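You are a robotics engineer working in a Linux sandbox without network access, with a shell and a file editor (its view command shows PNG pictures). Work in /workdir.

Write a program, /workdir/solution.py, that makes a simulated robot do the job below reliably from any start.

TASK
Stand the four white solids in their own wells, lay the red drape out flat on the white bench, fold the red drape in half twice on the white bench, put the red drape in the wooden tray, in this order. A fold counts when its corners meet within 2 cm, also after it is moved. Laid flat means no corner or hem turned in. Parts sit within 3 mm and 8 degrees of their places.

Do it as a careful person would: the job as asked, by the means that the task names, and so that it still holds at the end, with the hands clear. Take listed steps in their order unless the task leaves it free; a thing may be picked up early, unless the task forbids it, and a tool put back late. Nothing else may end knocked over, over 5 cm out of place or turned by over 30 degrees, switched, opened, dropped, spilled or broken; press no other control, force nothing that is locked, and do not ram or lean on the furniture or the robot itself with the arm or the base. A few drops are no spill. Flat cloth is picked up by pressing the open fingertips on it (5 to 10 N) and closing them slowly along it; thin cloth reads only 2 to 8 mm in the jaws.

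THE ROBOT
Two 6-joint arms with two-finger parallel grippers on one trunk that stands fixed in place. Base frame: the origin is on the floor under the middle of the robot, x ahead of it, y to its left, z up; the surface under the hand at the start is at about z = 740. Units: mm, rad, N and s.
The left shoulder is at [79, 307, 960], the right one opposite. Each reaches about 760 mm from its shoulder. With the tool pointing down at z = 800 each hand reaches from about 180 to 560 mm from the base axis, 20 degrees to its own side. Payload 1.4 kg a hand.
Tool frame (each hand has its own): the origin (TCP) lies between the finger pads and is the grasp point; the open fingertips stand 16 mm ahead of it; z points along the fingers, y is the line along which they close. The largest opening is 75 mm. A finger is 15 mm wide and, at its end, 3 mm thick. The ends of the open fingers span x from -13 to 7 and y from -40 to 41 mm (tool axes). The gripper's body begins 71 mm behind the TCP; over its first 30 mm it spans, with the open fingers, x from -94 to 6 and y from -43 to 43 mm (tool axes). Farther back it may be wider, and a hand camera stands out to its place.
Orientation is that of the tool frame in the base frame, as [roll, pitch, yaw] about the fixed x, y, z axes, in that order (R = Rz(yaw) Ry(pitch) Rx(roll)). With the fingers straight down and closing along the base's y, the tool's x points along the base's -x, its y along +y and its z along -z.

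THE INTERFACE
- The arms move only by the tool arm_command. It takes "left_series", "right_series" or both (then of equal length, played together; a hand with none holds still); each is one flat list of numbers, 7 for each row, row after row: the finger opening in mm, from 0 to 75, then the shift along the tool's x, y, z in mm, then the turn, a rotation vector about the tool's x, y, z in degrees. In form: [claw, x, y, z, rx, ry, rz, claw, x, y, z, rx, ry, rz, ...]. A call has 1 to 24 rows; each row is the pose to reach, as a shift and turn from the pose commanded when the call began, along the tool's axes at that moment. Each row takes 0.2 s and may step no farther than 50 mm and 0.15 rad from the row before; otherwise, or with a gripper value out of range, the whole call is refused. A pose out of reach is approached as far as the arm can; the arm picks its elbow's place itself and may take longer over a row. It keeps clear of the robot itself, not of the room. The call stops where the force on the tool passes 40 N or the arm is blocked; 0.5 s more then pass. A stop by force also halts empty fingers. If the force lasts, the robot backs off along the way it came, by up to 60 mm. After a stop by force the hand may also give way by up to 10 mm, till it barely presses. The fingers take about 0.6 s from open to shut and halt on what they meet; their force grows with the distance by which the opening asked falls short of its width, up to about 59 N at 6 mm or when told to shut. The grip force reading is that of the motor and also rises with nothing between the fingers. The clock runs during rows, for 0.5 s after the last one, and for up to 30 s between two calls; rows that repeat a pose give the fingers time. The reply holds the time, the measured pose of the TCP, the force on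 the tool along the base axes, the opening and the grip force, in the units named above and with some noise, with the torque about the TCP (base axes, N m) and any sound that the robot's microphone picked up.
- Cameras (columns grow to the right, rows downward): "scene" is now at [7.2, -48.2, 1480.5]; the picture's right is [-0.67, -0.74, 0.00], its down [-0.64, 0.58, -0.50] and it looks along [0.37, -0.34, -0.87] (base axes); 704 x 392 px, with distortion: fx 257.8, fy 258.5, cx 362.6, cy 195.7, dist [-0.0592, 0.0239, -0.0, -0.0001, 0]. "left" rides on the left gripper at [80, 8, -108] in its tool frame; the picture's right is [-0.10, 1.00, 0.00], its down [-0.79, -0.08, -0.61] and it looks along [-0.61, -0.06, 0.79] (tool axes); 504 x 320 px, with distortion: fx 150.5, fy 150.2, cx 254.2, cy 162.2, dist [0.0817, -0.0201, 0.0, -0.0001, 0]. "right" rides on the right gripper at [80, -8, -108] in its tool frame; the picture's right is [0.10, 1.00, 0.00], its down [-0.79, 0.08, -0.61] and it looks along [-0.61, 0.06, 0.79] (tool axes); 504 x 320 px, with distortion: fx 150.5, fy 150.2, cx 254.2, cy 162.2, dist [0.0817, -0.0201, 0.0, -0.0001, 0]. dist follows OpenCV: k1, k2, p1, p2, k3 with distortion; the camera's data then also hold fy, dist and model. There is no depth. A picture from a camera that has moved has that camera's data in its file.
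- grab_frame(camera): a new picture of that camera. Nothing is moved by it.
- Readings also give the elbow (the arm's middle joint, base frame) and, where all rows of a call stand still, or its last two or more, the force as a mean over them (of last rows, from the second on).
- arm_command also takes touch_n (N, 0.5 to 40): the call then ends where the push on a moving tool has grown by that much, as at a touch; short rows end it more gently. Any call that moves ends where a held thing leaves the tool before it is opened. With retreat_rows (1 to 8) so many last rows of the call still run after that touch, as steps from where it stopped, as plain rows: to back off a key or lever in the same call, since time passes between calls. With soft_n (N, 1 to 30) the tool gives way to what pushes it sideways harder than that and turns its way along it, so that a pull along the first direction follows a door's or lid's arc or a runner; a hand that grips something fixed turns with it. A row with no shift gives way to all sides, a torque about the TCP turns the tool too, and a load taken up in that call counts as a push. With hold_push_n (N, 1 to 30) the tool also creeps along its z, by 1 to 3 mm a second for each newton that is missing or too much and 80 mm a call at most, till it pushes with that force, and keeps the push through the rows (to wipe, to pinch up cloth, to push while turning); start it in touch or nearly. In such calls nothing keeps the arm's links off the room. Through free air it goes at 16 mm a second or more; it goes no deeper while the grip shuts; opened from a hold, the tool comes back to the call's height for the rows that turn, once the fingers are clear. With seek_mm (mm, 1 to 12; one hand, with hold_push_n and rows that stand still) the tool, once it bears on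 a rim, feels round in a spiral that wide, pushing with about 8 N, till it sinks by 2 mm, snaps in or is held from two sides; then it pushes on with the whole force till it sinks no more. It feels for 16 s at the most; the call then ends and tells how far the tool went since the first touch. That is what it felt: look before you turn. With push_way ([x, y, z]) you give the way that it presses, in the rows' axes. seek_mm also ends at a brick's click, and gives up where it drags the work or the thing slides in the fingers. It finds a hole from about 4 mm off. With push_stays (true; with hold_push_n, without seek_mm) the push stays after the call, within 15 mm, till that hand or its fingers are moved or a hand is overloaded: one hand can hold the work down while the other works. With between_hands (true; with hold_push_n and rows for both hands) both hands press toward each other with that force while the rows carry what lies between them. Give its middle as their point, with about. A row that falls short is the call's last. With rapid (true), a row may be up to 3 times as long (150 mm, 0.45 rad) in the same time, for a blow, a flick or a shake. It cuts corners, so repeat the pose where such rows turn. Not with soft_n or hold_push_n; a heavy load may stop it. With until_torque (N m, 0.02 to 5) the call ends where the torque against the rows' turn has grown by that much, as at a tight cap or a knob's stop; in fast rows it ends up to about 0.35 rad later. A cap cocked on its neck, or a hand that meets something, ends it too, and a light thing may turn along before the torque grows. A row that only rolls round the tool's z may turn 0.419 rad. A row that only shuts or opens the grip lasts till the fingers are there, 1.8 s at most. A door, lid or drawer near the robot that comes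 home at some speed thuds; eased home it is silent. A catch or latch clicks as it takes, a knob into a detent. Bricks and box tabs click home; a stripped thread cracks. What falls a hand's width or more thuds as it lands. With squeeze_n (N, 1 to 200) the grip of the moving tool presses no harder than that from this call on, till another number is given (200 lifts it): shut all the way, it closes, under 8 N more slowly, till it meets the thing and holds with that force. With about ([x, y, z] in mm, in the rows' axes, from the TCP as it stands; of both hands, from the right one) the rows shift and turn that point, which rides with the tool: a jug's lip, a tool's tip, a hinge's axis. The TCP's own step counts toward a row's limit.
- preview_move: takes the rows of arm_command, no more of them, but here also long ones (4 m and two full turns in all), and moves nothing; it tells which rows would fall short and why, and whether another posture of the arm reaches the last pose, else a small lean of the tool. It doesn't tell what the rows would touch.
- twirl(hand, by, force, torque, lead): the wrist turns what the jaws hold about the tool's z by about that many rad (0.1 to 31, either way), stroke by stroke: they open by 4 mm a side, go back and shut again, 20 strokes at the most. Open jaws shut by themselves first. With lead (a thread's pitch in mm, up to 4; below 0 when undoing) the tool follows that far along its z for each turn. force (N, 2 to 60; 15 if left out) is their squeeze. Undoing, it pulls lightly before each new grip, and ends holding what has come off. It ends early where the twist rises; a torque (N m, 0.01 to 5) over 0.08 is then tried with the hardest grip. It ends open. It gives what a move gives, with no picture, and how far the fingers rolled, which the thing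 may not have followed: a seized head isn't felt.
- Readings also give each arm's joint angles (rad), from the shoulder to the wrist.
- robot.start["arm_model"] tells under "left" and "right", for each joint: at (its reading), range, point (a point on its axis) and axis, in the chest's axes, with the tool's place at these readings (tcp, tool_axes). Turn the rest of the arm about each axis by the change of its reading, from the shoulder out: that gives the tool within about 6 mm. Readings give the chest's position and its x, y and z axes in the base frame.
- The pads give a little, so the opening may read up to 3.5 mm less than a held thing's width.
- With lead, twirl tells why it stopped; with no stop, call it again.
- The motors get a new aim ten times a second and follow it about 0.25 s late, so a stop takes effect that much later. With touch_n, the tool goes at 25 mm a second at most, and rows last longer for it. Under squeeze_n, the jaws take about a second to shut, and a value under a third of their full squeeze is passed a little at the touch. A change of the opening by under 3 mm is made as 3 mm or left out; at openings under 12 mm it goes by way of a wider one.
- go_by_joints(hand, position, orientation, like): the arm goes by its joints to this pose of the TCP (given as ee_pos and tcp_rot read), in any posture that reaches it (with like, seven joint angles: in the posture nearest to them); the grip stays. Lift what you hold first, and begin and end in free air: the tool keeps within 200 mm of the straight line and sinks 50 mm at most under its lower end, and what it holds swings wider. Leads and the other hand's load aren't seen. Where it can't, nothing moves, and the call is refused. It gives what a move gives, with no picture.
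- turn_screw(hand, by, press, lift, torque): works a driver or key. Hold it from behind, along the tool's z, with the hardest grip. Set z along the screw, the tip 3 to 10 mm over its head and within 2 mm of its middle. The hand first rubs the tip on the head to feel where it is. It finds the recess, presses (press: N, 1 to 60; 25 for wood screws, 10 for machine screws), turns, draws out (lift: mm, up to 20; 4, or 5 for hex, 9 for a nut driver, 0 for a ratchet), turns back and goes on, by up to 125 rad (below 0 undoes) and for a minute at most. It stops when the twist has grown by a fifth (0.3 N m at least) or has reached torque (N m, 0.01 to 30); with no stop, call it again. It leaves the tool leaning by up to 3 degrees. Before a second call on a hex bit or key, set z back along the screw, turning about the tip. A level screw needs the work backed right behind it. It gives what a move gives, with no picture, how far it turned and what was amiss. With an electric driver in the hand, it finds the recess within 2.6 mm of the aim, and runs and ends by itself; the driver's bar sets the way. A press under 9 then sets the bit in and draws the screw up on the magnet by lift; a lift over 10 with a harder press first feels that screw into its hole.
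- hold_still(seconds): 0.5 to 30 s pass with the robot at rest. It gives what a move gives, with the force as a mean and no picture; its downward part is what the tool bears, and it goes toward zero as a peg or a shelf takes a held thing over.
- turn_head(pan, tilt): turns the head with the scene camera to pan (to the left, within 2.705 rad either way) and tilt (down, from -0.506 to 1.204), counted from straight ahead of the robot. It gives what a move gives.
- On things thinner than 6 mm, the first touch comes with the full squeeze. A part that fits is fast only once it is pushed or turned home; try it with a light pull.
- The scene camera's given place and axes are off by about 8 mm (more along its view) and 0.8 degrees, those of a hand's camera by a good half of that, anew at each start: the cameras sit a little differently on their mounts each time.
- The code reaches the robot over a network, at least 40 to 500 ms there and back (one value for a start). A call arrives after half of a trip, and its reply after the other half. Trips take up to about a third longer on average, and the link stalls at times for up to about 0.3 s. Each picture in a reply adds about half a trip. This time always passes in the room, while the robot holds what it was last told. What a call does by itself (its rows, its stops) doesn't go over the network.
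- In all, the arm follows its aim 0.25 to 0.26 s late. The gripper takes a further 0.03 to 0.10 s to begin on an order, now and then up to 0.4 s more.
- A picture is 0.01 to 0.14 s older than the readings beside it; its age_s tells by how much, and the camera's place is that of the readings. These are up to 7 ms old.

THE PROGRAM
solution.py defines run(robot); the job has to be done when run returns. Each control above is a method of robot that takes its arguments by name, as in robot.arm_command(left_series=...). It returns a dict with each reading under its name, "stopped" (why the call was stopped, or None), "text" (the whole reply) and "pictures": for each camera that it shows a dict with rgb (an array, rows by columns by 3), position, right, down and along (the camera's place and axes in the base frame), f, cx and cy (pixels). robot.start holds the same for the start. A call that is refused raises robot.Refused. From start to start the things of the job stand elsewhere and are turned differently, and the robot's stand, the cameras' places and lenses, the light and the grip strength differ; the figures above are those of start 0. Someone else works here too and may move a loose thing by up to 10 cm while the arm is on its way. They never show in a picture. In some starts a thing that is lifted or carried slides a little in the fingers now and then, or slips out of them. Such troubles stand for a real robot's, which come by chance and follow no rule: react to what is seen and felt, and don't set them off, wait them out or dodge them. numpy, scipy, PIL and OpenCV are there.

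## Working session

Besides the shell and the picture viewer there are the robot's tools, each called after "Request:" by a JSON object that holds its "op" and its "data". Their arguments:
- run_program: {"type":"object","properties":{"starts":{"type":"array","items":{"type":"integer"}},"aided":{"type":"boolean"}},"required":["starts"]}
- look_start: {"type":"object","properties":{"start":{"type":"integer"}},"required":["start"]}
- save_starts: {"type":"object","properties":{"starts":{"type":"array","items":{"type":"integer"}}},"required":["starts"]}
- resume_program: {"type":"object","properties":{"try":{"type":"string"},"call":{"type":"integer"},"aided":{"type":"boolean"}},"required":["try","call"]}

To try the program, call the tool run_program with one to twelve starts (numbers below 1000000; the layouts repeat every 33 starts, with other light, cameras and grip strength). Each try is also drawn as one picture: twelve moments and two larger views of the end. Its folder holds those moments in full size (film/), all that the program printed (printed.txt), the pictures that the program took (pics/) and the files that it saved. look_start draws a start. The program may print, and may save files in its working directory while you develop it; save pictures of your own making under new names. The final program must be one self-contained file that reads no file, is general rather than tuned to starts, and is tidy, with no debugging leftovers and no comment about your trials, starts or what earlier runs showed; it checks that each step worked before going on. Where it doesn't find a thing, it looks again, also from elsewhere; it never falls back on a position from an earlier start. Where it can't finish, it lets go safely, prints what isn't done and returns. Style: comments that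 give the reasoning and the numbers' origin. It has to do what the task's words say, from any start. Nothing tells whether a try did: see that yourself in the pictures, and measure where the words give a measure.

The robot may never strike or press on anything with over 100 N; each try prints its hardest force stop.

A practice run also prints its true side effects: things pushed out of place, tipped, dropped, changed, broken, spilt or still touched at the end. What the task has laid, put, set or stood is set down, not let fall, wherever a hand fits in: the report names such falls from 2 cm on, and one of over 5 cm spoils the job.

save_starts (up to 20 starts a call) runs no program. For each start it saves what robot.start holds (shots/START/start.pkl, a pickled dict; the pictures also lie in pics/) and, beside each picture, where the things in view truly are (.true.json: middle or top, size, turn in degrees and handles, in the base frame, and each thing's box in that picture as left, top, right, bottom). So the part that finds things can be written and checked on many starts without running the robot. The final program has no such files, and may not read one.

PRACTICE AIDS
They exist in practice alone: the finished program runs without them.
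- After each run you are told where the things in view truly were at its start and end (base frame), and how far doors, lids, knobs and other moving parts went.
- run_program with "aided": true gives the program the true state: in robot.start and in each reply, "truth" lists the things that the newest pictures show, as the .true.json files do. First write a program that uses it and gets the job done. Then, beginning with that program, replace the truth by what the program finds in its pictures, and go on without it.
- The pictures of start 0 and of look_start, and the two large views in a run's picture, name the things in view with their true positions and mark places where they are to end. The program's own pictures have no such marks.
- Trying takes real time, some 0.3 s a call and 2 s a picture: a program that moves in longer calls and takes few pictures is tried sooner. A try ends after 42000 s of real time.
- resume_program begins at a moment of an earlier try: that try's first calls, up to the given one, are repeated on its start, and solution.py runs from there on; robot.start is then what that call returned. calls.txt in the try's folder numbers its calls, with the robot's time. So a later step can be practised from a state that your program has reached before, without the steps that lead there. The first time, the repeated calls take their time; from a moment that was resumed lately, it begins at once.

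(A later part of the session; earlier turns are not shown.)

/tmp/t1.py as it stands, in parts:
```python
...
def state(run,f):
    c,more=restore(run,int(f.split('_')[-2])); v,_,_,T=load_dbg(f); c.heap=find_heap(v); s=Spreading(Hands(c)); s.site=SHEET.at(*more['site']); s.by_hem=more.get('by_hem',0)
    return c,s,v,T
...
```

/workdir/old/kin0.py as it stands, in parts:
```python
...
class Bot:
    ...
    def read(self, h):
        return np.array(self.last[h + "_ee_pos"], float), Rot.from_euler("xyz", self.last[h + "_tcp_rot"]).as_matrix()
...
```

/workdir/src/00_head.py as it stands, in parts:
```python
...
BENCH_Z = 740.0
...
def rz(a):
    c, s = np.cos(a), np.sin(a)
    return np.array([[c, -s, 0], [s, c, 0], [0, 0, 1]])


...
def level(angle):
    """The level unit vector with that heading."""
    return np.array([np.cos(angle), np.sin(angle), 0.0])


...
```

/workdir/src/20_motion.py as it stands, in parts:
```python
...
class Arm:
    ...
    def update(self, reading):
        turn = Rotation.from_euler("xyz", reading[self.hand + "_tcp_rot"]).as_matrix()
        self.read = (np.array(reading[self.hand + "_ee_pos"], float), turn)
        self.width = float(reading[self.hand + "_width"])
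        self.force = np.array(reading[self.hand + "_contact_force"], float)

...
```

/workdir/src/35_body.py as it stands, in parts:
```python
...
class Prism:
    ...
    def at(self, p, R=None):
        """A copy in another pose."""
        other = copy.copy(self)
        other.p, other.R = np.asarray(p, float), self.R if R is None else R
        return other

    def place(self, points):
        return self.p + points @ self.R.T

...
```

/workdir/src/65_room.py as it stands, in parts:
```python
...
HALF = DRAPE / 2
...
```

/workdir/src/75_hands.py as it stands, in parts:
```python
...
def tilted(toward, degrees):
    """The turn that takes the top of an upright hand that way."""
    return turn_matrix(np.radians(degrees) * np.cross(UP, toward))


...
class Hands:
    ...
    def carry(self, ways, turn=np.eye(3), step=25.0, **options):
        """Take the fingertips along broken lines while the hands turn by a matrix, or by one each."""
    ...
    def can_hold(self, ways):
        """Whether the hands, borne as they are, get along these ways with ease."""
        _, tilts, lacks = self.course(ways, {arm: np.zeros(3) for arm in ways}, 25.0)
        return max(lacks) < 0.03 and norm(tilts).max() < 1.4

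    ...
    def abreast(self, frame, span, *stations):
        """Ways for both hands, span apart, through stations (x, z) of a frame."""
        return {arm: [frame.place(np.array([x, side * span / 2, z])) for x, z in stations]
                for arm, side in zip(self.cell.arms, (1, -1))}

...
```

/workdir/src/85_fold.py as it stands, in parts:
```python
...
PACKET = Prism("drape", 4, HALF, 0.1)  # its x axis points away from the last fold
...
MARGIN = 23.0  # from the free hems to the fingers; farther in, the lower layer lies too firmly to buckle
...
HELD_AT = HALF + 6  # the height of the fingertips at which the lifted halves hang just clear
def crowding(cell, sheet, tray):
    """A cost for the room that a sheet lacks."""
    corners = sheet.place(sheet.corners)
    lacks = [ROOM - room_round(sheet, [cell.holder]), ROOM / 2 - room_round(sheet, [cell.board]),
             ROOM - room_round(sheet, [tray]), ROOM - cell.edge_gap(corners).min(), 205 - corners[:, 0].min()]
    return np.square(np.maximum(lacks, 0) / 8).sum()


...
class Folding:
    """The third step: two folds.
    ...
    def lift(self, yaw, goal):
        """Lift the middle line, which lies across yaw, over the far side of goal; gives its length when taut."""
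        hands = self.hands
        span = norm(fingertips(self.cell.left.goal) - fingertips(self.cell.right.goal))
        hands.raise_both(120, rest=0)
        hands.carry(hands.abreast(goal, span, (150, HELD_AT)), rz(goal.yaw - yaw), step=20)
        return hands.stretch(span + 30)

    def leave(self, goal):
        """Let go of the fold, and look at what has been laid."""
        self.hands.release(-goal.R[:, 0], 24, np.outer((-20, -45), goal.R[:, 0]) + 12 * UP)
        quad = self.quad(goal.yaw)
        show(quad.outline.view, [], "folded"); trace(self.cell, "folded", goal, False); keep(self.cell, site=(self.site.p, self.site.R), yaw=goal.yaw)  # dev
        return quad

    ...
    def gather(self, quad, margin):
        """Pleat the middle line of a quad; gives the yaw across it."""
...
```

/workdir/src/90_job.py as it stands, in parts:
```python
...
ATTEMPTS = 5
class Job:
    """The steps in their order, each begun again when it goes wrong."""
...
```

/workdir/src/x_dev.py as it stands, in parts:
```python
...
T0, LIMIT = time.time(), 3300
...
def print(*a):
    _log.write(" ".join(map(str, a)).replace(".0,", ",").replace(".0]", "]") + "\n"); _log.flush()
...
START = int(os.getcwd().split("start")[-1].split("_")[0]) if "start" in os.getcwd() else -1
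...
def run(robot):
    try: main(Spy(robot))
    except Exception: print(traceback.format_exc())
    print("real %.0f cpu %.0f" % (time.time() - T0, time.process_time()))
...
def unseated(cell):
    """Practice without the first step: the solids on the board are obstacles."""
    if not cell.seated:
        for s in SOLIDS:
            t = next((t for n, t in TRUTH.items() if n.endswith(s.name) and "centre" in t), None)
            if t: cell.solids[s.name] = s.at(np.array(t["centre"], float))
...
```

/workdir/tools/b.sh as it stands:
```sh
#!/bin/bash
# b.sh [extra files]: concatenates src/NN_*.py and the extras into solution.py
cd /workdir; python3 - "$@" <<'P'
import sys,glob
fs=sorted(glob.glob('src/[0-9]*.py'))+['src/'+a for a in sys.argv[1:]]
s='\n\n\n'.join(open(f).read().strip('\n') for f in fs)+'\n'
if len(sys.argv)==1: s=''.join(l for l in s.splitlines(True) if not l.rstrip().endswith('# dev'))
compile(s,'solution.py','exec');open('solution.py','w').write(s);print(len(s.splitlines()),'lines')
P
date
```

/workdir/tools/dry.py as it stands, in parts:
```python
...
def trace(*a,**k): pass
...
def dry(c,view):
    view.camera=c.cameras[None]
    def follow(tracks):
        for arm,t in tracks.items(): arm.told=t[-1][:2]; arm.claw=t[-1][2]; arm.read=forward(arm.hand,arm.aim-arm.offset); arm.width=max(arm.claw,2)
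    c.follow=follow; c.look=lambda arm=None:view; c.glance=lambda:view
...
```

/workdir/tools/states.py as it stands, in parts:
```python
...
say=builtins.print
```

```bash
cd /workdir && cat > src/x_lay.py <<'E'
def again(job): pass
_check = check_fold
def check_fold(quad, width, most=14.0):
    try: _check(quad, width, most)
    except Failed:
        if width > HALF: raise
BASE = [(0, HELD_AT), (-10, 182), (-60, 168), (-120, 156), (-260, 36), (-275, 20)]
PATHS = dict(
    base=(BASE, BASE),
    zip40=([(0, 200), (-10, 182), (-50, 160), (-110, 130), (-160, 112), (-275, 26), (-290, 20)],
           [(0, 232), (-10, 225), (-50, 200), (-110, 172), (-160, 152), (-275, 40), (-290, 20)]),
    zip70=([(0, 200), (-10, 182), (-50, 152), (-110, 112), (-160, 88), (-280, 22), (-295, 20)],
           [(0, 245), (-10, 238), (-50, 216), (-110, 180), (-160, 156), (-280, 42), (-295, 20)]),
    zip25=([(0, 200), (-10, 182), (-55, 162), (-100, 146), (-140, 130), (-268, 28), (-283, 20)],
           [(0, 218), (-10, 207), (-55, 186), (-100, 168), (-140, 154), (-268, 38), (-283, 20)]),
    diag=(BASE, BASE), fast=(BASE, BASE))
def brush(self, goal, span, name):
    cell, hands = self.cell, self.hands
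    span = span - 10 * (name == "zip70")
    def way(part, last=False):
        ways = {}
        for arm, side, path in zip(cell.arms, (1, -1), PATHS[name]):
            pts = [(x + dx, side * span / 2 - (name == "diag") * 70 * max(0, 1 + dx / 160), z) for dx, z in path]
            ways[arm] = [goal.place(np.array(p)) for p in part(pts) + [(-105, side * span / 2, 20)] * last]
        return ways
    x = next((x for x in (240, 220, 200) if hands.can_hold(hands.abreast(goal, span, (x, HELD_AT + 20)))), 180)
    hands.carry(way(lambda p: [(*p[0][:2], p[0][2] + 10), p[0]]), step=20, rest=5)
    trace(cell, "hang", goal, False)
    hands.carry(way(lambda p: p[1:], True), step=38 if name == "fast" else 18)
    trace(cell, "LAID_" + name + "_%d" % x, goal, False)
def finish(self, yaw):
    cell, hands, quad = self.cell, self.hands, self.quad(yaw)
    packets = [PACKET.at([x, y, BENCH_Z], rz(np.radians(turn)))
               for x, y, turn in itertools.product(range(380, 421, 10), range(-240, 101, 20), range(0, 26, 5))]
    goal = min(packets, key=lambda packet: (
        sum(crowding(cell, packet.at(packet.place(x * level(0))), cell.tray) for x in (-30, 120))
        + np.square([packet.p[1] / 100, (packet.p[0] - 380) / 25, (packet.yaw + packet.p[1] / 800) / 0.15]).sum()))
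    print("   packet", goal.p[:2], round(np.degrees(goal.yaw)))
    span = self.lift(self.gather(quad, MARGIN), goal) - 10
    hands.carry(hands.abreast(goal, span, (170, HELD_AT + 10)), tilted(-goal.R[:, 0], 45), step=14, rest=0)
    brush(self, goal, span, "zip40")
    names = ["base", "zip40", "fast", "zip70", "diag", "zip25"]
    order = [names[(i * (1 + 4 * (START % 2)) + START) % 6] for i in range(18)]
    for name in order + ["zip40"]:
        if time.time() - T0 > 3300 and name != "zip40": continue
        if time.time() - T0 > 3500: break
        hands.carry(hands.abreast(goal, span, (-85, 120), (-20, HELD_AT + 20), (120, HELD_AT + 20)), step=24, rest=0)
        brush(self, goal, span, name)
    check_fold(self.leave(goal), HALF)
    return goal.yaw
Folding.finish = finish


def main(robot):
    globals().update(LIMIT=4300, ATTEMPTS=2)
    job = Job(robot); job.seating.run = job.seating.finish = lambda: unseated(job.cell)
    job.put_back = lambda thing: None
    try: job.run()
    finally: print("DONE", job.done, "calls", robot.calls)
E
tools/b.sh x_dev.py x_lay.py; python3 tools/names.py; cat tools/dry.py | head -40
```

```text
3400 lines
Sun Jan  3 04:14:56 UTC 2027
unused ['inframe', 'restore', 'variant']
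exec(open('/workdir/tools/states.py').read())
# dry run with a robot that does what it is told
def trace(*a,**k): pass
keep=sides=drape=trace
class Fake:
    class Refused(Exception): pass
def dry(c,view):
    view.camera=c.cameras[None]
    def follow(tracks):
        for arm,t in tracks.items(): arm.told=t[-1][:2]; arm.claw=t[-1][2]; arm.read=forward(arm.hand,arm.aim-arm.offset); arm.width=max(arm.claw,2)
    c.follow=follow; c.look=lambda arm=None:view; c.glance=lambda:view
for run,call in (('151_start2',None),('151_start16',None)):
    f=dict(spreads([run[:3]]))[run][0]; c,s,v,T=state(run,f); dry(c,v); s.lay_anew(Quad(Outline(v),0)); say('lay ok',[fingertips(a.goal) for a in c.arms])
c,s,v,T=state('151_start2','/workdir/runs/151_start2/dbg_117_spread.pkl'); dry(c,v); s.run(); F=Folding(s.hands,s.site)
for step in (F.first,lambda:F.finish(0.)):
    try: step()
    except Failed as e: say(e)
j=Job.__new__(Job); j.cell=c; j.done=4; j.seating=Seating(c); c.shift=lambda t,g:(say('shift',g.p-c.homes[t.name].p),c.note_moved(t,g)); t=time.time(); j.put_back(c.tray); say(time.time()-t)
```

```bash
cd /workdir && cat src/x_lay.py && cat src/85_fold.py
```

```text
def again(job): pass
_check = check_fold
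def check_fold(quad, width, most=14.0):
    try: _check(quad, width, most)
    except Failed:
        if width > HALF: raise
BASE = [(0, HELD_AT), (-10, 182), (-60, 168), (-120, 156), (-260, 36), (-275, 20)]
PATHS = dict(
    base=(BASE, BASE),
    zip40=([(0, 200), (-10, 182), (-50, 160), (-110, 130), (-160, 112), (-275, 26), (-290, 20)],
           [(0, 232), (-10, 225), (-50, 200), (-110, 172), (-160, 152), (-275, 40), (-290, 20)]),
    zip70=([(0, 200), (-10, 182), (-50, 152), (-110, 112), (-160, 88), (-280, 22), (-295, 20)],
           [(0, 245), (-10, 238), (-50, 216), (-110, 180), (-160, 156), (-280, 42), (-295, 20)]),
    zip25=([(0, 200), (-10, 182), (-55, 162), (-100, 146), (-140, 130), (-268, 28), (-283, 20)],
           [(0, 218), (-10, 207), (-55, 186), (-100, 168), (-140, 154), (-268, 38), (-283, 20)]),
    diag=(BASE, BASE), fast=(BASE, BASE))
def brush(self, goal, span, name):
    cell, hands = self.cell, self.hands
    span = span - 10 * (name == "zip70")
    def way(part, last=False):
        ways = {}
        for arm, side, path in zip(cell.arms, (1, -1), PATHS[name]):
            pts = [(x + dx, side * span / 2 - (name == "diag") * 70 * max(0, 1 + dx / 160), z) for dx, z in path]
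            ways[arm] = [goal.place(np.array(p)) for p in part(pts) + [(-105, side * span / 2, 20)] * last]
        return ways
    x = next((x for x in (240, 220, 200) if hands.can_hold(hands.abreast(goal, span, (x, HELD_AT + 20)))), 180)
    hands.carry(way(lambda p: [(*p[0][:2], p[0][2] + 10), p[0]]), step=20, rest=5)
    trace(cell, "hang", goal, False)
    hands.carry(way(lambda p: p[1:], True), step=38 if name == "fast" else 18)
    trace(cell, "LAID_" + name + "_%d" % x, goal, False)
def finish(self, yaw):
    cell, hands, quad = self.cell, self.hands, self.quad(yaw)
    packets = [PACKET.at([x, y, BENCH_Z], rz(np.radians(turn)))
               for x, y, turn in itertools.product(range(380, 421, 10), range(-240, 101, 20), range(0, 26, 5))]
    goal = min(packets, key=lambda packet: (
        sum(crowding(cell, packet.at(packet.place(x * level(0))), cell.tray) for x in (-30, 120))
        + np.square([packet.p[1] / 100, (packet.p[0] - 380) / 25, (packet.yaw + packet.p[1] / 800) / 0.15]).sum()))
    print("   packet", goal.p[:2], round(np.degrees(goal.yaw)))
    span = self.lift(self.gather(quad, MARGIN), goal) - 10
    hands.carry(hands.abreast(goal, span, (170, HELD_AT + 10)), tilted(-goal.R[:, 0], 45), step=14, rest=0)
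    brush(self, goal, span, "zip40")
    names = ["base", "zip40", "fast", "zip70", "diag", "zip25"]
    order = [names[(i * (1 + 4 * (START % 2)) + START) % 6] for i in range(18)]
    for name in order + ["zip40"]:
        if time.time() - T0 > 3300 and name != "zip40": continue
        if time.time() - T0 > 3500: break
        hands.carry(hands.abreast(goal, span, (-85, 120), (-20, HELD_AT + 20), (120, HELD_AT + 20)), step=24, rest=0)
        brush(self, goal, span, name)
    check_fold(self.leave(goal), HALF)
    return goal.yaw
Folding.finish = finish


def main(robot):
    globals().update(LIMIT=4300, ATTEMPTS=2)
    job = Job(robot); job.seating.run = job.seating.finish = lambda: unseated(job.cell)
    job.put_back = lambda thing: None
    try: job.run()
    finally: print("DONE", job.done, "calls", robot.calls)
# --------------------------------------------------------- folding the drape

STRIP = Prism("drape", 4, HALF, 0.1, length=DRAPE)
TURNED_STRIP = Prism("drape", 4, DRAPE, 0.1, length=HALF)
PACKET = Prism("drape", 4, HALF, 0.1)  # its x axis points away from the last fold
DABS = 125.0  # from the middle of the once folded drape to the fingertips that slide it
MARGIN = 23.0  # from the free hems to the fingers; farther in, the lower layer lies too firmly to buckle
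# The openings down to which the fingers gather, and their push. The lower of two layers needs
# over 7 N to buckle, and once it has, so much would draw a second fold in.
GATHER = (36.0, 13.0), (20.0, 5.0)
HELD_AT = HALF + 6  # the height of the fingertips at which the lifted halves hang just clear


def crowding(cell, sheet, tray):
    """A cost for the room that a sheet lacks."""
    corners = sheet.place(sheet.corners)
    lacks = [ROOM - room_round(sheet, [cell.holder]), ROOM / 2 - room_round(sheet, [cell.board]),
             ROOM - room_round(sheet, [tray]), ROOM - cell.edge_gap(corners).min(), 205 - corners[:, 0].min()]
    return np.square(np.maximum(lacks, 0) / 8).sum()


def side_middles(sheet):
    return sheet.p + np.outer((1, -1), sheet.depths[0] * sheet.R[:, 1])


def check_fold(quad, width, most=14.0):
    """Layers that don't cover each other show as an outline that is too large, or not square."""
    sides("fold1" if width > HALF else "fold2")  # dev
    excess = abs(quad.lengths - [HALF - 2, width - 1, HALF - 2, width - 1])
    print("   check %.0f" % max(excess.max(), quad.blunt.max(), quad.waves.max()))  # dev
    if max(excess.max(), quad.blunt.max(), quad.waves.max()) > most:
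        raise Failed("the corners of the fold do not meet")


class Folding:
    """The third step: two folds.

    Each time, both hands lift the middle line. The halves fall together by their weight, and
    are drawn onto the bench as one. The corners are never pinched, so they stay flat.
    """

    def __init__(self, hands, site):
        self.cell, self.hands, self.site = hands.cell, hands, site
        self.yaw = site.yaw  # across the first fold

    def quad(self, yaw):
        return Quad(Outline(self.cell.glance()), yaw)

    def lift(self, yaw, goal):
        """Lift the middle line, which lies across yaw, over the far side of goal; gives its length when taut."""
        hands = self.hands
        span = norm(fingertips(self.cell.left.goal) - fingertips(self.cell.right.goal))
        hands.raise_both(120, rest=0)
        hands.carry(hands.abreast(goal, span, (150, HELD_AT)), rz(goal.yaw - yaw), step=20)
        return hands.stretch(span + 30)

    def leave(self, goal):
        """Let go of the fold, and look at what has been laid."""
        self.hands.release(-goal.R[:, 0], 24, np.outer((-20, -45), goal.R[:, 0]) + 12 * UP)
        quad = self.quad(goal.yaw)
        show(quad.outline.view, [], "folded"); trace(self.cell, "folded", goal, False); keep(self.cell, site=(self.site.p, self.site.R), yaw=goal.yaw)  # dev
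        return quad

    def first(self):
        cell, hands, quad = self.cell, self.hands, self.quad(self.site.yaw)
        strips = [STRIP.at([x, self.site.p[1] + y, BENCH_Z], self.site.R)
                  for x, y in itertools.product(range(410, 451, 10), range(-100, 101, 10))]
        goal = min(strips, key=lambda strip: (
            crowding(cell, strip, cell.tray) + (strip.p[1] / 200) ** 2 + (strip.p[0] - 420) ** 2 / 900))
        span = self.lift(self.gather(quad, Pleat.margin), goal)
        hands.carry(hands.abreast(goal, span, (150, HELD_AT)), step=10, rest=4)
        trace(cell, "hang", goal, False)  # dev
        # The way down begins shallow, so that a corner that hangs ahead is brushed back, not run over.
        hands.carry(hands.abreast(goal, span, (135, 186), (55, 152), (-42, 42), (-62, 20), (-105, 20)),
                    tilted(-goal.R[:, 0], 45), step=16)
        check_fold(self.leave(goal), DRAPE)

    def can_halve(self, left, right):
        return self.hands.pair(*zip(middle_pleats(left, right, (Pleat.margin, MARGIN))))

    def turned_places(self, quad):
        """Where both hands get at the middle of the once folded drape side by side, the best first."""
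        def cost(sheet):
            halfway = sheet.at((sheet.p + quad.p) / 2, rz((sheet.yaw + heading(quad.out[0])) / 2))
            return (sum(crowding(self.cell, place, self.cell.tray) for place in (sheet, halfway))
                    + np.square([norm(sheet.p - quad.p) / 80, (sheet.yaw - 0.5) / 0.25, max(0, sheet.p[1] - 40) / 70]).sum())

        places = [TURNED_STRIP.at([x, quad.p[1] + y, BENCH_Z], rz(np.radians(yaw))) for x, y, yaw in itertools.product(
            range(380, 461, 20), range(-120, 121, 20), range(0, 46, 5))]
        # It comes to lie a little off its aim.
        for aside, sheet in itertools.product((25, 10), sorted(places, key=cost)[:150]):
            if all(self.can_halve(*side_middles(sheet.at(sheet.p + [12, y, 0], rz(sheet.yaw + turn))))
                   for y, turn in itertools.product((aside, -aside), (0.1, 0.0))):
                yield sheet

    def second(self):
        """Turn the once folded drape till both hands get at its middle, and halve it."""
        for _ in range(4):
            quad = self.quad(self.yaw)
            along = unit(quad.middles[0] - quad.middles[2])
            if self.yaw != self.site.yaw and self.can_halve(*quad.middles[1::2]):
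                return self.finish(heading(along))
            goal = next(self.turned_places(quad), None)
            if not goal:
                break
            print("   turned", goal.p[:2], round(np.degrees(goal.yaw)))  # dev
            self.hands.draw(quad.outline, quad.p + np.outer((DABS, -DABS), along), goal.p, goal.yaw - heading(along))
            self.yaw = goal.yaw - np.pi / 2
            keep(self.cell, site=(self.site.p, self.site.R), yaw=goal.yaw)  # dev
        raise Failed("there is no room for the second fold")

    def off_middle(self, quad, pleats):
        """How far along their way the true middle of each side lies from the pleats on it.

        The head's camera and a hand disagree by some 3 mm, so each hand also looks at the ends of its side.
        """
        hands, way = self.hands, pleats[0].way
        inward, offs, shifts = np.outer((1, -1), unit(pleats[1].p - pleats[0].p)), np.zeros(2), ([], [])
        for sign in 1, -1:
            hands.hover(hands.pair(*([MiddlePleat(pleat.inner + sign * far * way, way, far / 200) for far in (100, 50, 0)]
                                     for pleat in pleats)))
            for i, arm in enumerate(self.cell.arms):
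                view, end = self.cell.look(arm), pleats[i].p + sign * quad.lengths[2 * i] / 2 * way - 8 * inward[i]
                show(view, [], "end" + view.camera.name[0], [[end]], 1)  # dev
                afar = quad.outline.edge(end, sign * way, inward[i]) or 0.0
                offs[i] += sign * afar / 2
                # A slanting view takes an edge that stands up for one that lies farther off.
                if unit(view.p - end)[2] > 0.6 and view.red.mean() > 0.05:
                    near = Outline(view).edge(end, sign * way, inward[i])
                    shifts[i].extend([] if near is None else [sign * (near - afar)])
        print("   ends", offs, *map(np.array, shifts))  # dev
        return offs + [np.mean(shift or 0) for shift in shifts]

    def gather(self, quad, margin):
        """Pleat the middle line of a quad; gives the yaw across it."""
        cell, hands = self.cell, self.hands
        pleats = middle_pleats(*quad.middles[::2], (Pleat.margin, margin))
        grips, way = hands.pair(*zip(pleats)), pleats[0].way
        if not grips:
            raise Failed("the middle of the drape is out of reach")
        trace(cell, "before", STRIP.at(at_height(quad.p, BENCH_Z), rz(heading(way))), False)  # dev
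        # The cloth kinks every 17 mm, and the ridge only forms at the middle kink if the fingers stand within 6 mm of it.
        grips = [Grip(grip.arm, MiddlePleat(grip.pinch.inner + off * way, way), grip.yaw, grip.lean)
                 for grip, off in zip(grips, self.off_middle(quad, pleats))]
        hands.approach(grips, quad.outline)
        self.raise_ridge(grips)
        self.raise_ridge([grip for grip in grips if grip.arm.width < EMPTY])
        return heading(way)

    def raise_ridge(self, grips):
        """Gather the cloth under the fingers; they are lifted off it for the last of their way."""
        cell, arms = self.cell, [grip.arm for grip in grips]
        if not grips:
            return
        self.hands.press(grips, GATHER[0][1], within=1.6)
        trace(cell, "pressed", look=False)  # dev
        for opening, force in GATHER:
            cell.stay(arms, 3, push=-force * UP, claw=opening, rest=1)
        cell.play({arm: arm.line(arm.goal[0] + 1.5 * UP, rows=2) for arm in arms})
        cell.stay(arms, 2, claw=0.0)
        trace(cell, "shut", look=False)  # dev
        self.hands.held.update({grip.arm: grip for grip in grips})
        cell.play({arm: arm.line(arm.goal[0] + 14 * UP, step=7) for arm in arms})

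    def finish(self, yaw):
        cell, hands, quad = self.cell, self.hands, self.quad(yaw)
        packets = [PACKET.at([x, y, BENCH_Z], rz(np.radians(turn)))
                   for x, y, turn in itertools.product(range(380, 421, 10), range(-240, 101, 20), range(0, 26, 5))]
        # Off to the right, the hands hold the drape more upright if it faces the robot.
        goal = min(packets, key=lambda packet: (
            sum(crowding(cell, packet.at(packet.place(x * level(0))), cell.tray) for x in (-30, 120))
            + np.square([packet.p[1] / 100, (packet.p[0] - 380) / 25, (packet.yaw + packet.p[1] / 800) / 0.15]).sum()))
        print("   packet", goal.p[:2], round(np.degrees(goal.yaw)))  # dev
        # Four layers hang fanned out by some 40 mm, the less from a slack fold and from hands that lean the way they go.
        span = self.lift(self.gather(quad, MARGIN), goal) - 10
        hands.carry(hands.abreast(goal, span, (170, HELD_AT + 10)), tilted(-goal.R[:, 0], 45), step=14, rest=0)
        x = next((x for x in (240, 220, 200) if hands.can_hold(hands.abreast(goal, span, (x, HELD_AT)))), 180)
        hands.carry(hands.abreast(goal, span, (x, HELD_AT + 10), (x, HELD_AT)), step=14, rest=5)
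        print("   from", x); trace(cell, "hang", goal, False)  # dev
        # The lowest layer lands with a belly, of which a drag over the bench takes out a third of its length.
        descent = np.array([(-10, 182), (-60, 168), (-120, 156), (-260, 36), (-275, 20)]) + (x, 0)
        hands.carry(hands.abreast(goal, span, *descent, (-105, 20)), step=16)
        check_fold(self.leave(goal), HALF)
        return goal.yaw
```

```bash
cd /workdir && cat src/88_stow.py && cat src/90_job.py && cat tools/dry.py && cat src/x_dev.py
```

```text
# --------------------------------------------------------- stowing the drape

BERTH = TRAY.across / 2 + 60 + HALF / 2  # from the tray's middle to the packet's; the slanted fingers need the 60 mm
TRAY_FLOOR = 5.0
OVER_RIM = 48.0  # the tray's rim is 28 mm high
DRAWN_TO = -66.0  # where the fingertips end on the tray's axis, when the packet is in its middle
SCOOPED = 20.0  # how far the lower fingers slide, from 17 mm before the outline; farther, they roll the fold over


def lip_grips(hands, ends, kind=Scoop, tray=None):
    """Grips on the two pleats by which the last fold was made, given the fold's ends; they still stand up as lips."""
    return hands.pair(*zip(middle_pleats(*ends, (Pleat.margin, MARGIN), kind)), tray=tray)


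class Stowing:
    """The last step: both hands draw the packet by its last fold over the tray's rim.

    Hung up, it would fall apart, and drawn by one hand, its top layer creeps. The hands only work
    side by side toward the robot, so the packet is slid away and the tray is shifted in front of it.
    """

    def __init__(self, hands, yaw):
        self.cell, self.hands, self.yaw = hands.cell, hands, yaw
        self.in_vain = []  # where the packet has been lined up and could not be gripped

    def quad(self, yaw):
        quad = Quad(Outline(self.cell.glance()), yaw)
        self.yaw = heading(quad.middles[3] - quad.middles[1])
        return quad

    def faced(self, tray, yaw):
        """The tray's frame on the bench, with the axis that is nearest to yaw as its x."""
        return tray.at(at_height(tray.p, BENCH_Z), rz(yaw + wrap(tray.yaw - yaw, np.pi / 2)))

    def is_workable(self, frame, tray):
        """Whether both hands get at the packet before a tray that stands so, and at the tray's near side."""
        lip = BERTH - HALF / 2
        stations = (lip + 20, -10, Scoop), (lip + 20, 20, Scoop), (lip - 4, -20, Scoop), (DRAWN_TO + 10, 0, MiddlePleat)
        return all(lip_grips(self.hands, frame.place(np.array([[x, y + HALF / 2, 0], [x, y - HALF / 2, 0]])), kind, tray)
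                   for x, y, kind in stations)

    def plan(self, start):
        """Where the tray and the holder are to stand, and where the packet is to lie."""
        cell, plans = self.cell, []
        for x, y, yaw in itertools.product(range(315, 391, 15), range(-400, 101, 25), np.radians(range(-20, 31, 5))):
            turn = wrap(yaw - cell.tray.yaw, np.pi / 2)
            tray = cell.tray.at([x, y, cell.tray.p[2]], rz(turn) @ cell.tray.R)
            packet = PACKET.at(at_height(tray.p + BERTH * level(yaw), BENCH_Z), rz(yaw))
            reach = norm((near_hem(packet) - [arm.shoulder for arm in cell.arms])[:, :2]).max()
            cost = ((norm(tray.p - cell.tray.p) + norm(packet.p - start.p)) / 150 + abs(turn) / 0.5
                    + crowding(cell, packet, tray) + 3 * pinched(x - 310, 25) + 3 * pinched(LAY_REACH - reach, 70)
                    + 10 * sum(norm(packet.p - p) < 40 for p in self.in_vain))
            plans += [(cost, tray, packet)] * bool(cost < np.inf)
        for _, tray, packet in sorted(plans, key=first):
            way = [packet.at(packet.p + t * (start.p - packet.p), rz(packet.yaw + t * (start.yaw - packet.yaw)))
                   for t in (0.0, 0.25, 0.5, 0.75)]
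            cell.heap = cell.heap.at(at_height(packet.p, cell.heap.p[2]), packet.R)  # by the time the tray moves
            if (all(room_round(thing, way) > 10 for thing in (cell.tray, cell.board))
                    and cell.edge_gap(packet.place(packet.corners)).min() > 10 and can_slide(cell, cell.tray, tray)
                    and self.is_workable(self.faced(tray, packet.yaw), tray) and cell.shift_plan(cell.tray, tray)[0] > 0
                    and self.hands.slide_plan(start.p, packet.p, packet.yaw - start.yaw)):
                holder = nearest_place(cell, cell.holder, 120,
                                       lambda goal: room_round(goal, way) > ROOM / (1 + 2 * (goal is cell.holder)))
                if holder:
                    print("   berth", tray.p[:2], packet.p[:2], round(np.degrees(packet.yaw)), (holder.p - cell.holder.p)[:2])  # dev
                    return tray, holder, packet
        raise Failed("there is no room to draw the drape into the tray")

    def line_up(self, quad):
        cell, (tray, holder, packet) = self.cell, self.plan(PACKET.at(quad.p, rz(self.yaw)))
        cell.shift(cell.holder, holder)
        if norm(packet.p - quad.p) > 15 or abs(packet.yaw - self.yaw) > 0.1:
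            self.hands.slide(quad.outline, quad.p, packet.p, packet.yaw - self.yaw)
            quad = self.quad(packet.yaw)
        if norm(packet.p - quad.p) < 30 and abs(packet.yaw - self.yaw) < 0.2:
            cell.shift(cell.tray, tray.at(tray.p + (quad.p - packet.p) * [1, 1, 0]))

    def pull(self, quad, grips, frame):
        cell, hands = self.cell, self.hands
        hands.approach(grips, quad.outline)
        trace(cell, "over", frame, False)  # dev
        hands.scoop(grips, SCOOPED)
        trace(cell, "clasped", frame, cell.right)  # dev
        span, axis = norm(grips[0].pinch.p - grips[1].pinch.p), frame.R[:, 0]
        hands.carry({grip.arm: [grip.pinch.p + 5 * axis + 20 * UP, grip.pinch.p - 8 * axis + 38 * UP] for grip in grips}, step=10, rest=0)
        trace(cell, "lifted", frame, False)  # dev
        hands.carry(hands.abreast(frame, span, (140, OVER_RIM), (DRAWN_TO + 40, OVER_RIM - 6), (DRAWN_TO, TRAY_FLOOR + 20)),
                    rz(frame.yaw - self.yaw), step=14)
        trace(cell, "drawn", frame, False)  # dev
        self.yaw = frame.yaw
        hands.release(-axis, 26, [-14 * axis + 18 * UP])

    def run(self):
        cell, centred = self.cell, False
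        for _ in range(9):
            quad = self.quad(self.yaw)
            frame = self.faced(cell.tray, self.yaw)
            ahead, aside, _ = (quad.p - frame.p) @ frame.R
            show(quad.outline.view, [cell.tray], "stow"); trace(cell, "stow", frame, False); print("   ahead %.0f aside %.0f turn %.2f" % (ahead, aside, self.yaw - frame.yaw)); keep(cell, site=(SHEET.p, SHEET.R), yaw=self.yaw)  # dev
            if max(abs(ahead), abs(aside)) < TRAY.across / 2:
                if centred or abs((quad.outline.points - frame.p) @ frame.R)[:, :2].max() < TRAY.across / 2:
                    return check_fold(quad, HALF, 18.0)
                # Some of it lies on the rim.
                self.hands.slide(quad.outline, quad.p, frame.p, frame.yaw - self.yaw)
                centred = True
                continue
            if -15 < ahead - BERTH < 25 and abs(aside) < 25 and abs(self.yaw - frame.yaw) < 0.2:
                grips = lip_grips(self.hands, quad.corners[1:3])
                if grips:
                    self.pull(quad, grips, frame)
                    continue
                self.in_vain.append(quad.p)
            self.line_up(quad)
        raise Failed("the drape would not lie within the tray")
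# -------------------------------------------------------------------- the job

STEPS = ["stand the solids in their wells", "lay the drape out flat", "fold the drape twice",
         "put the drape in the tray"]
ATTEMPTS = 5


class Job:
    """The steps in their order, each begun again when it goes wrong."""

    def __init__(self, robot):
        self.cell = Cell(robot)
        self.hands = Hands(self.cell)
        self.seating, self.spreading = Seating(self.cell), Spreading(self.hands)
        self.done = 0  # how many of the steps

    def persist(self, step):
        """Run a step, and again as long as it fails before it has disturbed the drape."""
        for _ in range(3):
            try:
                return step()
            except Moved as trouble:
                print(f"Looking again: {trouble}.")
                self.hands.give_up(self.spreading.site)
        raise Failed("the drape could not be gripped")

    def drape(self):
        for _ in range(ATTEMPTS):
            self.done = 1
            self.spreading.run()
            try:
                self.done, folding = 2, Folding(self.hands, self.spreading.site)
                sides("flat")  # dev
                self.persist(folding.first)
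                stowing = Stowing(self.hands, self.persist(folding.second))
                self.done = 3
                self.persist(stowing.run)
                self.done = 4
                sides("end"); again(self)  # dev
                return
            except Failed as trouble:
                print(f"Laying the drape out again: {trouble}.")
                self.hands.give_up(self.spreading.site)
                self.spreading.folded, self.spreading.by_hem = True, 0
        raise Failed("the drape did not come out right in any attempt")

    def work(self):
        self.cell.survey()
        self.seating.run()
        print("SEATED call", SPY[0].calls, "real %.0f" % (time.time() - T0)); keep(self.cell)  # dev
        self.drape()

    def free_hands(self):
        """After a step has been given up: let go of what is still held, and stand clear."""
        if any(arm.claw == 0 for arm in self.cell.arms):
            self.hands.give_up(self.spreading.site)
        self.cell.park(self.cell.arms)

    def put_back(self, thing):
        """Slide the tray or the holder back to where it stood, or up to 25 mm short of it if that is easier."""
        cell, home = self.cell, self.cell.homes.get(thing and thing.name)
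        if not home:
            return
        cell.glance()
        for short in 25, 10, 0:
            print("   from home", thing.name, (thing.p - home.p)[:2], round(np.degrees(wrap(thing.yaw - home.yaw))))  # dev
            if norm(thing.p - home.p) < 36 and abs(wrap(thing.yaw - home.yaw)) < 0.35:
                break
            goals = [home] + [home.at(home.p + short * level(way)) for way in np.arange(8) * np.pi / 4]
            cell.shift(thing, max(goals, key=lambda goal: min(cell.shift_plan(thing, goal)[0], 0.4)
                                  - 0.05 * (goal is not home) + can_slide(cell, thing, goal)))
            if thing is cell.holder and self.done:
                self.seating.finish()

    def run(self):
        cell = self.cell
        for part in (self.work, self.free_hands, lambda: self.put_back(cell.tray),
                     lambda: self.put_back(cell.holder), self.free_hands):
            try:
                part()
            except (Failed, cell.robot.Refused) as trouble:
                print(f"Giving this up: {trouble}.")
                print(traceback.format_exc())  # dev
        print("Not done: " + "; ".join(STEPS[self.done:]) + "." if self.done < len(STEPS) else "All steps are done.")


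def run(robot):
    Job(robot).run()
exec(open('/workdir/tools/states.py').read())
# dry run with a robot that does what it is told
def trace(*a,**k): pass
keep=sides=drape=trace
class Fake:
    class Refused(Exception): pass
def dry(c,view):
    view.camera=c.cameras[None]
    def follow(tracks):
        for arm,t in tracks.items(): arm.told=t[-1][:2]; arm.claw=t[-1][2]; arm.read=forward(arm.hand,arm.aim-arm.offset); arm.width=max(arm.claw,2)
    c.follow=follow; c.look=lambda arm=None:view; c.glance=lambda:view
for run,call in (('151_start2',None),('151_start16',None)):
    f=dict(spreads([run[:3]]))[run][0]; c,s,v,T=state(run,f); dry(c,v); s.lay_anew(Quad(Outline(v),0)); say('lay ok',[fingertips(a.goal) for a in c.arms])
c,s,v,T=state('151_start2','/workdir/runs/151_start2/dbg_117_spread.pkl'); dry(c,v); s.run(); F=Folding(s.hands,s.site)
for step in (F.first,lambda:F.finish(0.)):
    try: step()
    except Failed as e: say(e)
j=Job.__new__(Job); j.cell=c; j.done=4; j.seating=Seating(c); c.shift=lambda t,g:(say('shift',g.p-c.homes[t.name].p),c.note_moved(t,g)); t=time.time(); j.put_back(c.tray); say(time.time()-t)
import os, pickle, time, traceback
np.set_printoptions(precision=1, suppress=True, linewidth=170)
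T0, LIMIT = time.time(), 3300
_log = open("log.txt", "w")
_texts = open("texts.txt", "w")
def print(*a):
    _log.write(" ".join(map(str, a)).replace(".0,", ",").replace(".0]", "]") + "\n"); _log.flush()
TRUTH, SPY = {}, []
START = int(os.getcwd().split("start")[-1].split("_")[0]) if "start" in os.getcwd() else -1
def show(view, things, tag, points=(), scale=2):
    im = cv2.resize(np.clip(view.colour[..., ::-1] * 215, 0, 255).astype(np.uint8), None, fx=scale, fy=scale, interpolation=cv2.INTER_CUBIC)
    sets = [t.place(t.edges(view.p)[0]) for t in things if t] + [np.reshape(p, (-1, 3)) for p in points]
    for P, col in zip(sets, itertools.cycle([(0, 255, 0), (255, 0, 0), (0, 255, 255), (255, 0, 255), (255, 255, 0)])):
        for u in view.project(P):
            if abs(u).max() < 5000: cv2.circle(im, tuple(int(round(16 * ((x + .5) * scale - .5))) for x in u), 16 if len(P) > 8 else 40, col, -1, cv2.LINE_AA, 4)
    name = "dbg_%03d_%s" % (SPY[0].calls, tag); cv2.imwrite(name + ".jpg", im)
    v = copy.copy(view); v.evidence = {}; v.colour = v.colour.astype(np.float16); v.grey = None
    pickle.dump(dict(view={k: x for k, x in v.__dict__.items() if k != "camera"}, things=[(t.name, t.p, t.R) for t in things if t], points=points, truth=dict(TRUTH)), open(name + ".pkl", "wb"))
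def miss(solid):
    t = next((t for n, t in TRUTH.items() if n.endswith(solid.name) and "centre" in t), None)
    return t and "vs truth %s tilt %.0f/%d" % (solid.p - t["centre"], np.degrees(np.arccos(min(1, solid.R[2, 2]))), t["tilt"])
class Spy:
    """Counts calls and keeps the truth."""
    def __init__(self, robot):
        self._r = robot; self.start = robot.start; self.Refused = robot.Refused; self.calls = 0; self.truth = TRUTH; SPY.append(self); self._see(robot.start)
    def _see(self, r):
        self.truth.update({t["name"]: t for t in r.get("truth") or []})
    def __getattr__(self, name):
        f = getattr(self._r, name)
        def call(**kw):
            if time.time() - T0 > LIMIT: raise TimeoutError("dev limit")
            self.calls += 1; r = f(**kw); self._see(r)
            _texts.write("%d %s %r\n" % (self.calls, name, {k: v for k, v in r.items() if k in ("text", "stopped")})); _texts.flush()
            return r
        return call
def run(robot):
    try: main(Spy(robot))
    except Exception: print(traceback.format_exc())
    print("real %.0f cpu %.0f" % (time.time() - T0, time.process_time()))
def drape(tag=""):
    d = TRUTH.get("red drape")
    if d: print("DRAPE", tag, d["own_corners"], "open", d["lies_open"], "top", d["top_z"], "call", SPY[0].calls, "real %.0f" % (time.time() - T0))
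def keep(cell, **more):
    g = cell.first_glance, cell.robot, cell.reply; cell.first_glance = cell.robot = cell.reply = None
    def plain(o):
        if isinstance(o, (Arm, Camera, Prism)): return {k: v for k, v in o.__dict__.items() if k != "arm"}
    pickle.dump(dict(arms=[plain(a) for a in cell.arms], cams=[plain(c) for c in cell.cameras.values()], things={k: plain(getattr(cell, k)) for k in ("holder", "tray", "board", "bench")},
                     solids={k: (s.p, s.R) for k, s in cell.solids.items()}, seated=cell.seated, homes={k: (s.p, s.R) for k, s in cell.homes.items()}, more=more), open("keep_%03d.pkl" % SPY[0].calls, "wb"))
    cell.first_glance, cell.robot, cell.reply = g
def restore(robot, run, call):
    d = pickle.load(open("/workdir/runs/%s/keep_%03d.pkl" % (run, call), "rb")); robot.calls = call
    robot.start = dict(pickle.load(open("/workdir/shots/0/start.pkl", "rb")), **{k: v for k, v in robot.start.items() if k != "pictures"})
    c = Cell(robot)
    for o, s in zip(c.arms + list(c.cameras.values()), d["arms"] + d["cams"]): o.__dict__.update(s)
    for k, s in d["things"].items(): o = copy.copy(HOLDER); o.__dict__.update(s); setattr(c, k, o)
    shapes = {s.name: s for s in SOLIDS + [HOLDER, TRAY]}
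    c.solids = {k: shapes[k].at(*v) for k, v in d["solids"].items()}; c.homes = {k: shapes[k].at(*v) for k, v in d["homes"].items()}; c.seated = d["seated"]
    return c, d["more"]
def own(): return np.array(TRUTH["red drape"]["own_corners"], float) * [1, 1, 0] + BENCH_Z * UP
def variant():
    v = open("/tmp/variants").read().split("\n"); open("/tmp/variants", "w").write("\n".join(v[1:])); print("VARIANT", v[0]); return eval("dict(%s)" % v[0])
def tips(cell): print("     tips", *[fingertips(a.pose) for a in cell.arms if a.claw == 0], [a.width for a in cell.arms if a.claw == 0])
def is_corner(p): return "red drape" in TRUTH and "".join(str(i) for i, d in enumerate(norm(own() - p)) if d < 25)
def gaps(n, R):
    """Where the corners lie from the lowest one, in axes R (x toward the free hems)."""
    if "red drape" not in TRUTH: return
    o = np.array(TRUTH["red drape"]["own_corners"], float) @ R
    if n == 1:
        o = o[np.argsort(-o[:, 1])]; pairs = [p[np.argsort(p[:, 2])] for p in (o[:2], o[2:])]
        print("GAPS1", *[(p[1] - p[0]).round() for p in pairs], "worst %.0f" % max(norm(p[1] - p[0]) for p in pairs))
    else:
        o = o[np.argsort(o[:, 2])]; print("GAPS%d" % n, *(o[1:] - o[0]).round(), "worst %.0f xy %.0f" % (cdist(o, o).max(), cdist(o[:, :2], o[:, :2]).max()))
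def inframe(cell, f):
    if "red drape" in TRUTH: print("   FRAME corners", *((np.array(TRUTH["red drape"]["own_corners"]) - f.p) @ f.R).round(), "tips", *[((fingertips(a.pose) - f.p) @ f.R).round() for a in cell.arms if a.claw == 0])
def layers(spine):
    if "red drape" in TRUTH:
        o = np.array(TRUTH["red drape"]["own_corners"], float) @ rz(heading(-spine))
        print("GAPS3", *(o - o.mean(0)).round(), "worst %.0f" % cdist(o, o).max())
FRAME = []
def trace(cell, tag, frame=None, look=None):
    """Corners in their own order, in a frame."""
    if frame is not None: FRAME[:] = [frame]
    if "red drape" not in TRUTH: return
    f = FRAME[0]
    if look is not False: show(cell.look(*([look] if look else [])), [], tag)
    o = (np.array(TRUTH["red drape"]["own_corners"], float) - f.p) @ f.R
    s = lambda v: ",".join("%d" % round(x) for x in v)
    print("T", tag, "x", s(o[:, 0]), "y", s(o[:, 1]), "z", s(o[:, 2]), "top %d" % (TRUTH["red drape"]["top_z"] - 740), *["tip %s w%.1f" % (s((fingertips(a.pose) - f.p) @ f.R), a.width) for a in cell.arms if a.pose[0][2] < 800 or a.claw == 0],
          "WORST %d" % cdist(o, o).max() if cdist(o, o).max() < 100 else "")
def sides(tag):
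    if "red drape" not in TRUTH: return
    d = TRUTH["red drape"]; o = np.array(d["own_corners"], float); s = norm(o - np.roll(o, -1, 0))
    v = np.append(s, norm(o[:2] - o[2:])).round() if "flat" in tag else np.sort(s)[:2].round() if tag == "fold1" else round(cdist(o, o).max())
    print("RESULT", tag, v, "z", o[:, 2] - 740, "top", d["top_z"] - 740, "open", d["lies_open"], "call", SPY[0].calls, "real %.0f" % (time.time() - T0))
def unseated(cell):
    """Practice without the first step: the solids on the board are obstacles."""
    if not cell.seated:
        for s in SOLIDS:
            t = next((t for n, t in TRUTH.items() if n.endswith(s.name) and "centre" in t), None)
            if t: cell.solids[s.name] = s.at(np.array(t["centre"], float))
def close_up(hands, quad):
    try: close_up1(hands, quad)
    except Exception as e: print("close_up", repr(e))
def close_up1(hands, quad):
    """Pictures of the packet's far right corner."""
    cell = hands.cell; spot = quad.corners[3] - 25 * (quad.out[2] + quad.out[3])
    grips = hands.grips(cell.right, dabs(spot, quad.out[3]))
    if grips:
        g = max(grips, key=lambda g: g.R[:, 0] @ unit(quad.corners[3] - quad.p) + g.merit)
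        cell.travel(g.arm, *g.pose(LIFT), claw=75.0, rest=0); cell.move(g.arm, *g.pose(22), step=20, rest=3)
        show(cell.look(g.arm), [], "close", [quad.corners]); cell.move(g.arm, *g.pose(LIFT), rest=0)
```

```bash
cd /workdir && tools/b.sh x_dev.py x_lay.py && python3 tools/names.py && cat > /tmp/drylay.py <<'EOF'
src=open('/workdir/tools/dry.py').read().split("for run,call in")[0]
exec(src)
import time
T0=time.time(); START=3
exec(open('/workdir/src/x_lay.py').read().split("def main")[0])
c,s,v,T=state('151_start2','/workdir/runs/151_start2/dbg_117_spread.pkl'); dry(c,v); s.run(); F=Folding(s.hands,s.site)
try: F.finish(0.)
except Failed as e: say(e)
say('ok',time.time()-T0)
EOF
timeout 500 python3 /tmp/drylay.py 2>&1 | tail -20; ls runs | tail -3
```

```text
3400 lines
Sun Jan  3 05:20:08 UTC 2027
unused ['inframe', 'restore', 'variant']
ok 11.276443243026733
165_start93
165_start96
165_start97
```

```bash
cd /workdir && for d in runs/163_* runs/164_* runs/165_*; do echo -n "$d: "; grep -E "^(SEATED|RESULT fold2)" $d/log.txt | head -2 | sed -E 's/.*call ([0-9]+) real ([0-9]+)/\1/' | tr '\n' ' '; echo; done
```

```text
runs/163_start0: 36 248 
runs/163_start12: 44 227 
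runs/163_start17: 38 279 
runs/163_start21: 46 266 
runs/163_start22: 47 258 
runs/163_start24: 40 
runs/163_start25: 37 259 
runs/163_start26: 44 243 
runs/163_start29: 46 252 
runs/163_start31: 46 
runs/163_start4: 44 296 
runs/163_start8: 43 241 
runs/164_start8: 
runs/165_start67: 
runs/165_start72: 177 463 
runs/165_start73: 248 525 
runs/165_start74: 169 390 
runs/165_start77: 148 723 
runs/165_start80: 167 361 
runs/165_start82: 228 450 
runs/165_start84: 188 539 
runs/165_start90: 327 635 
runs/165_start93: 189 408 
runs/165_start96: 179 736 
runs/165_start97: 180 424 
```

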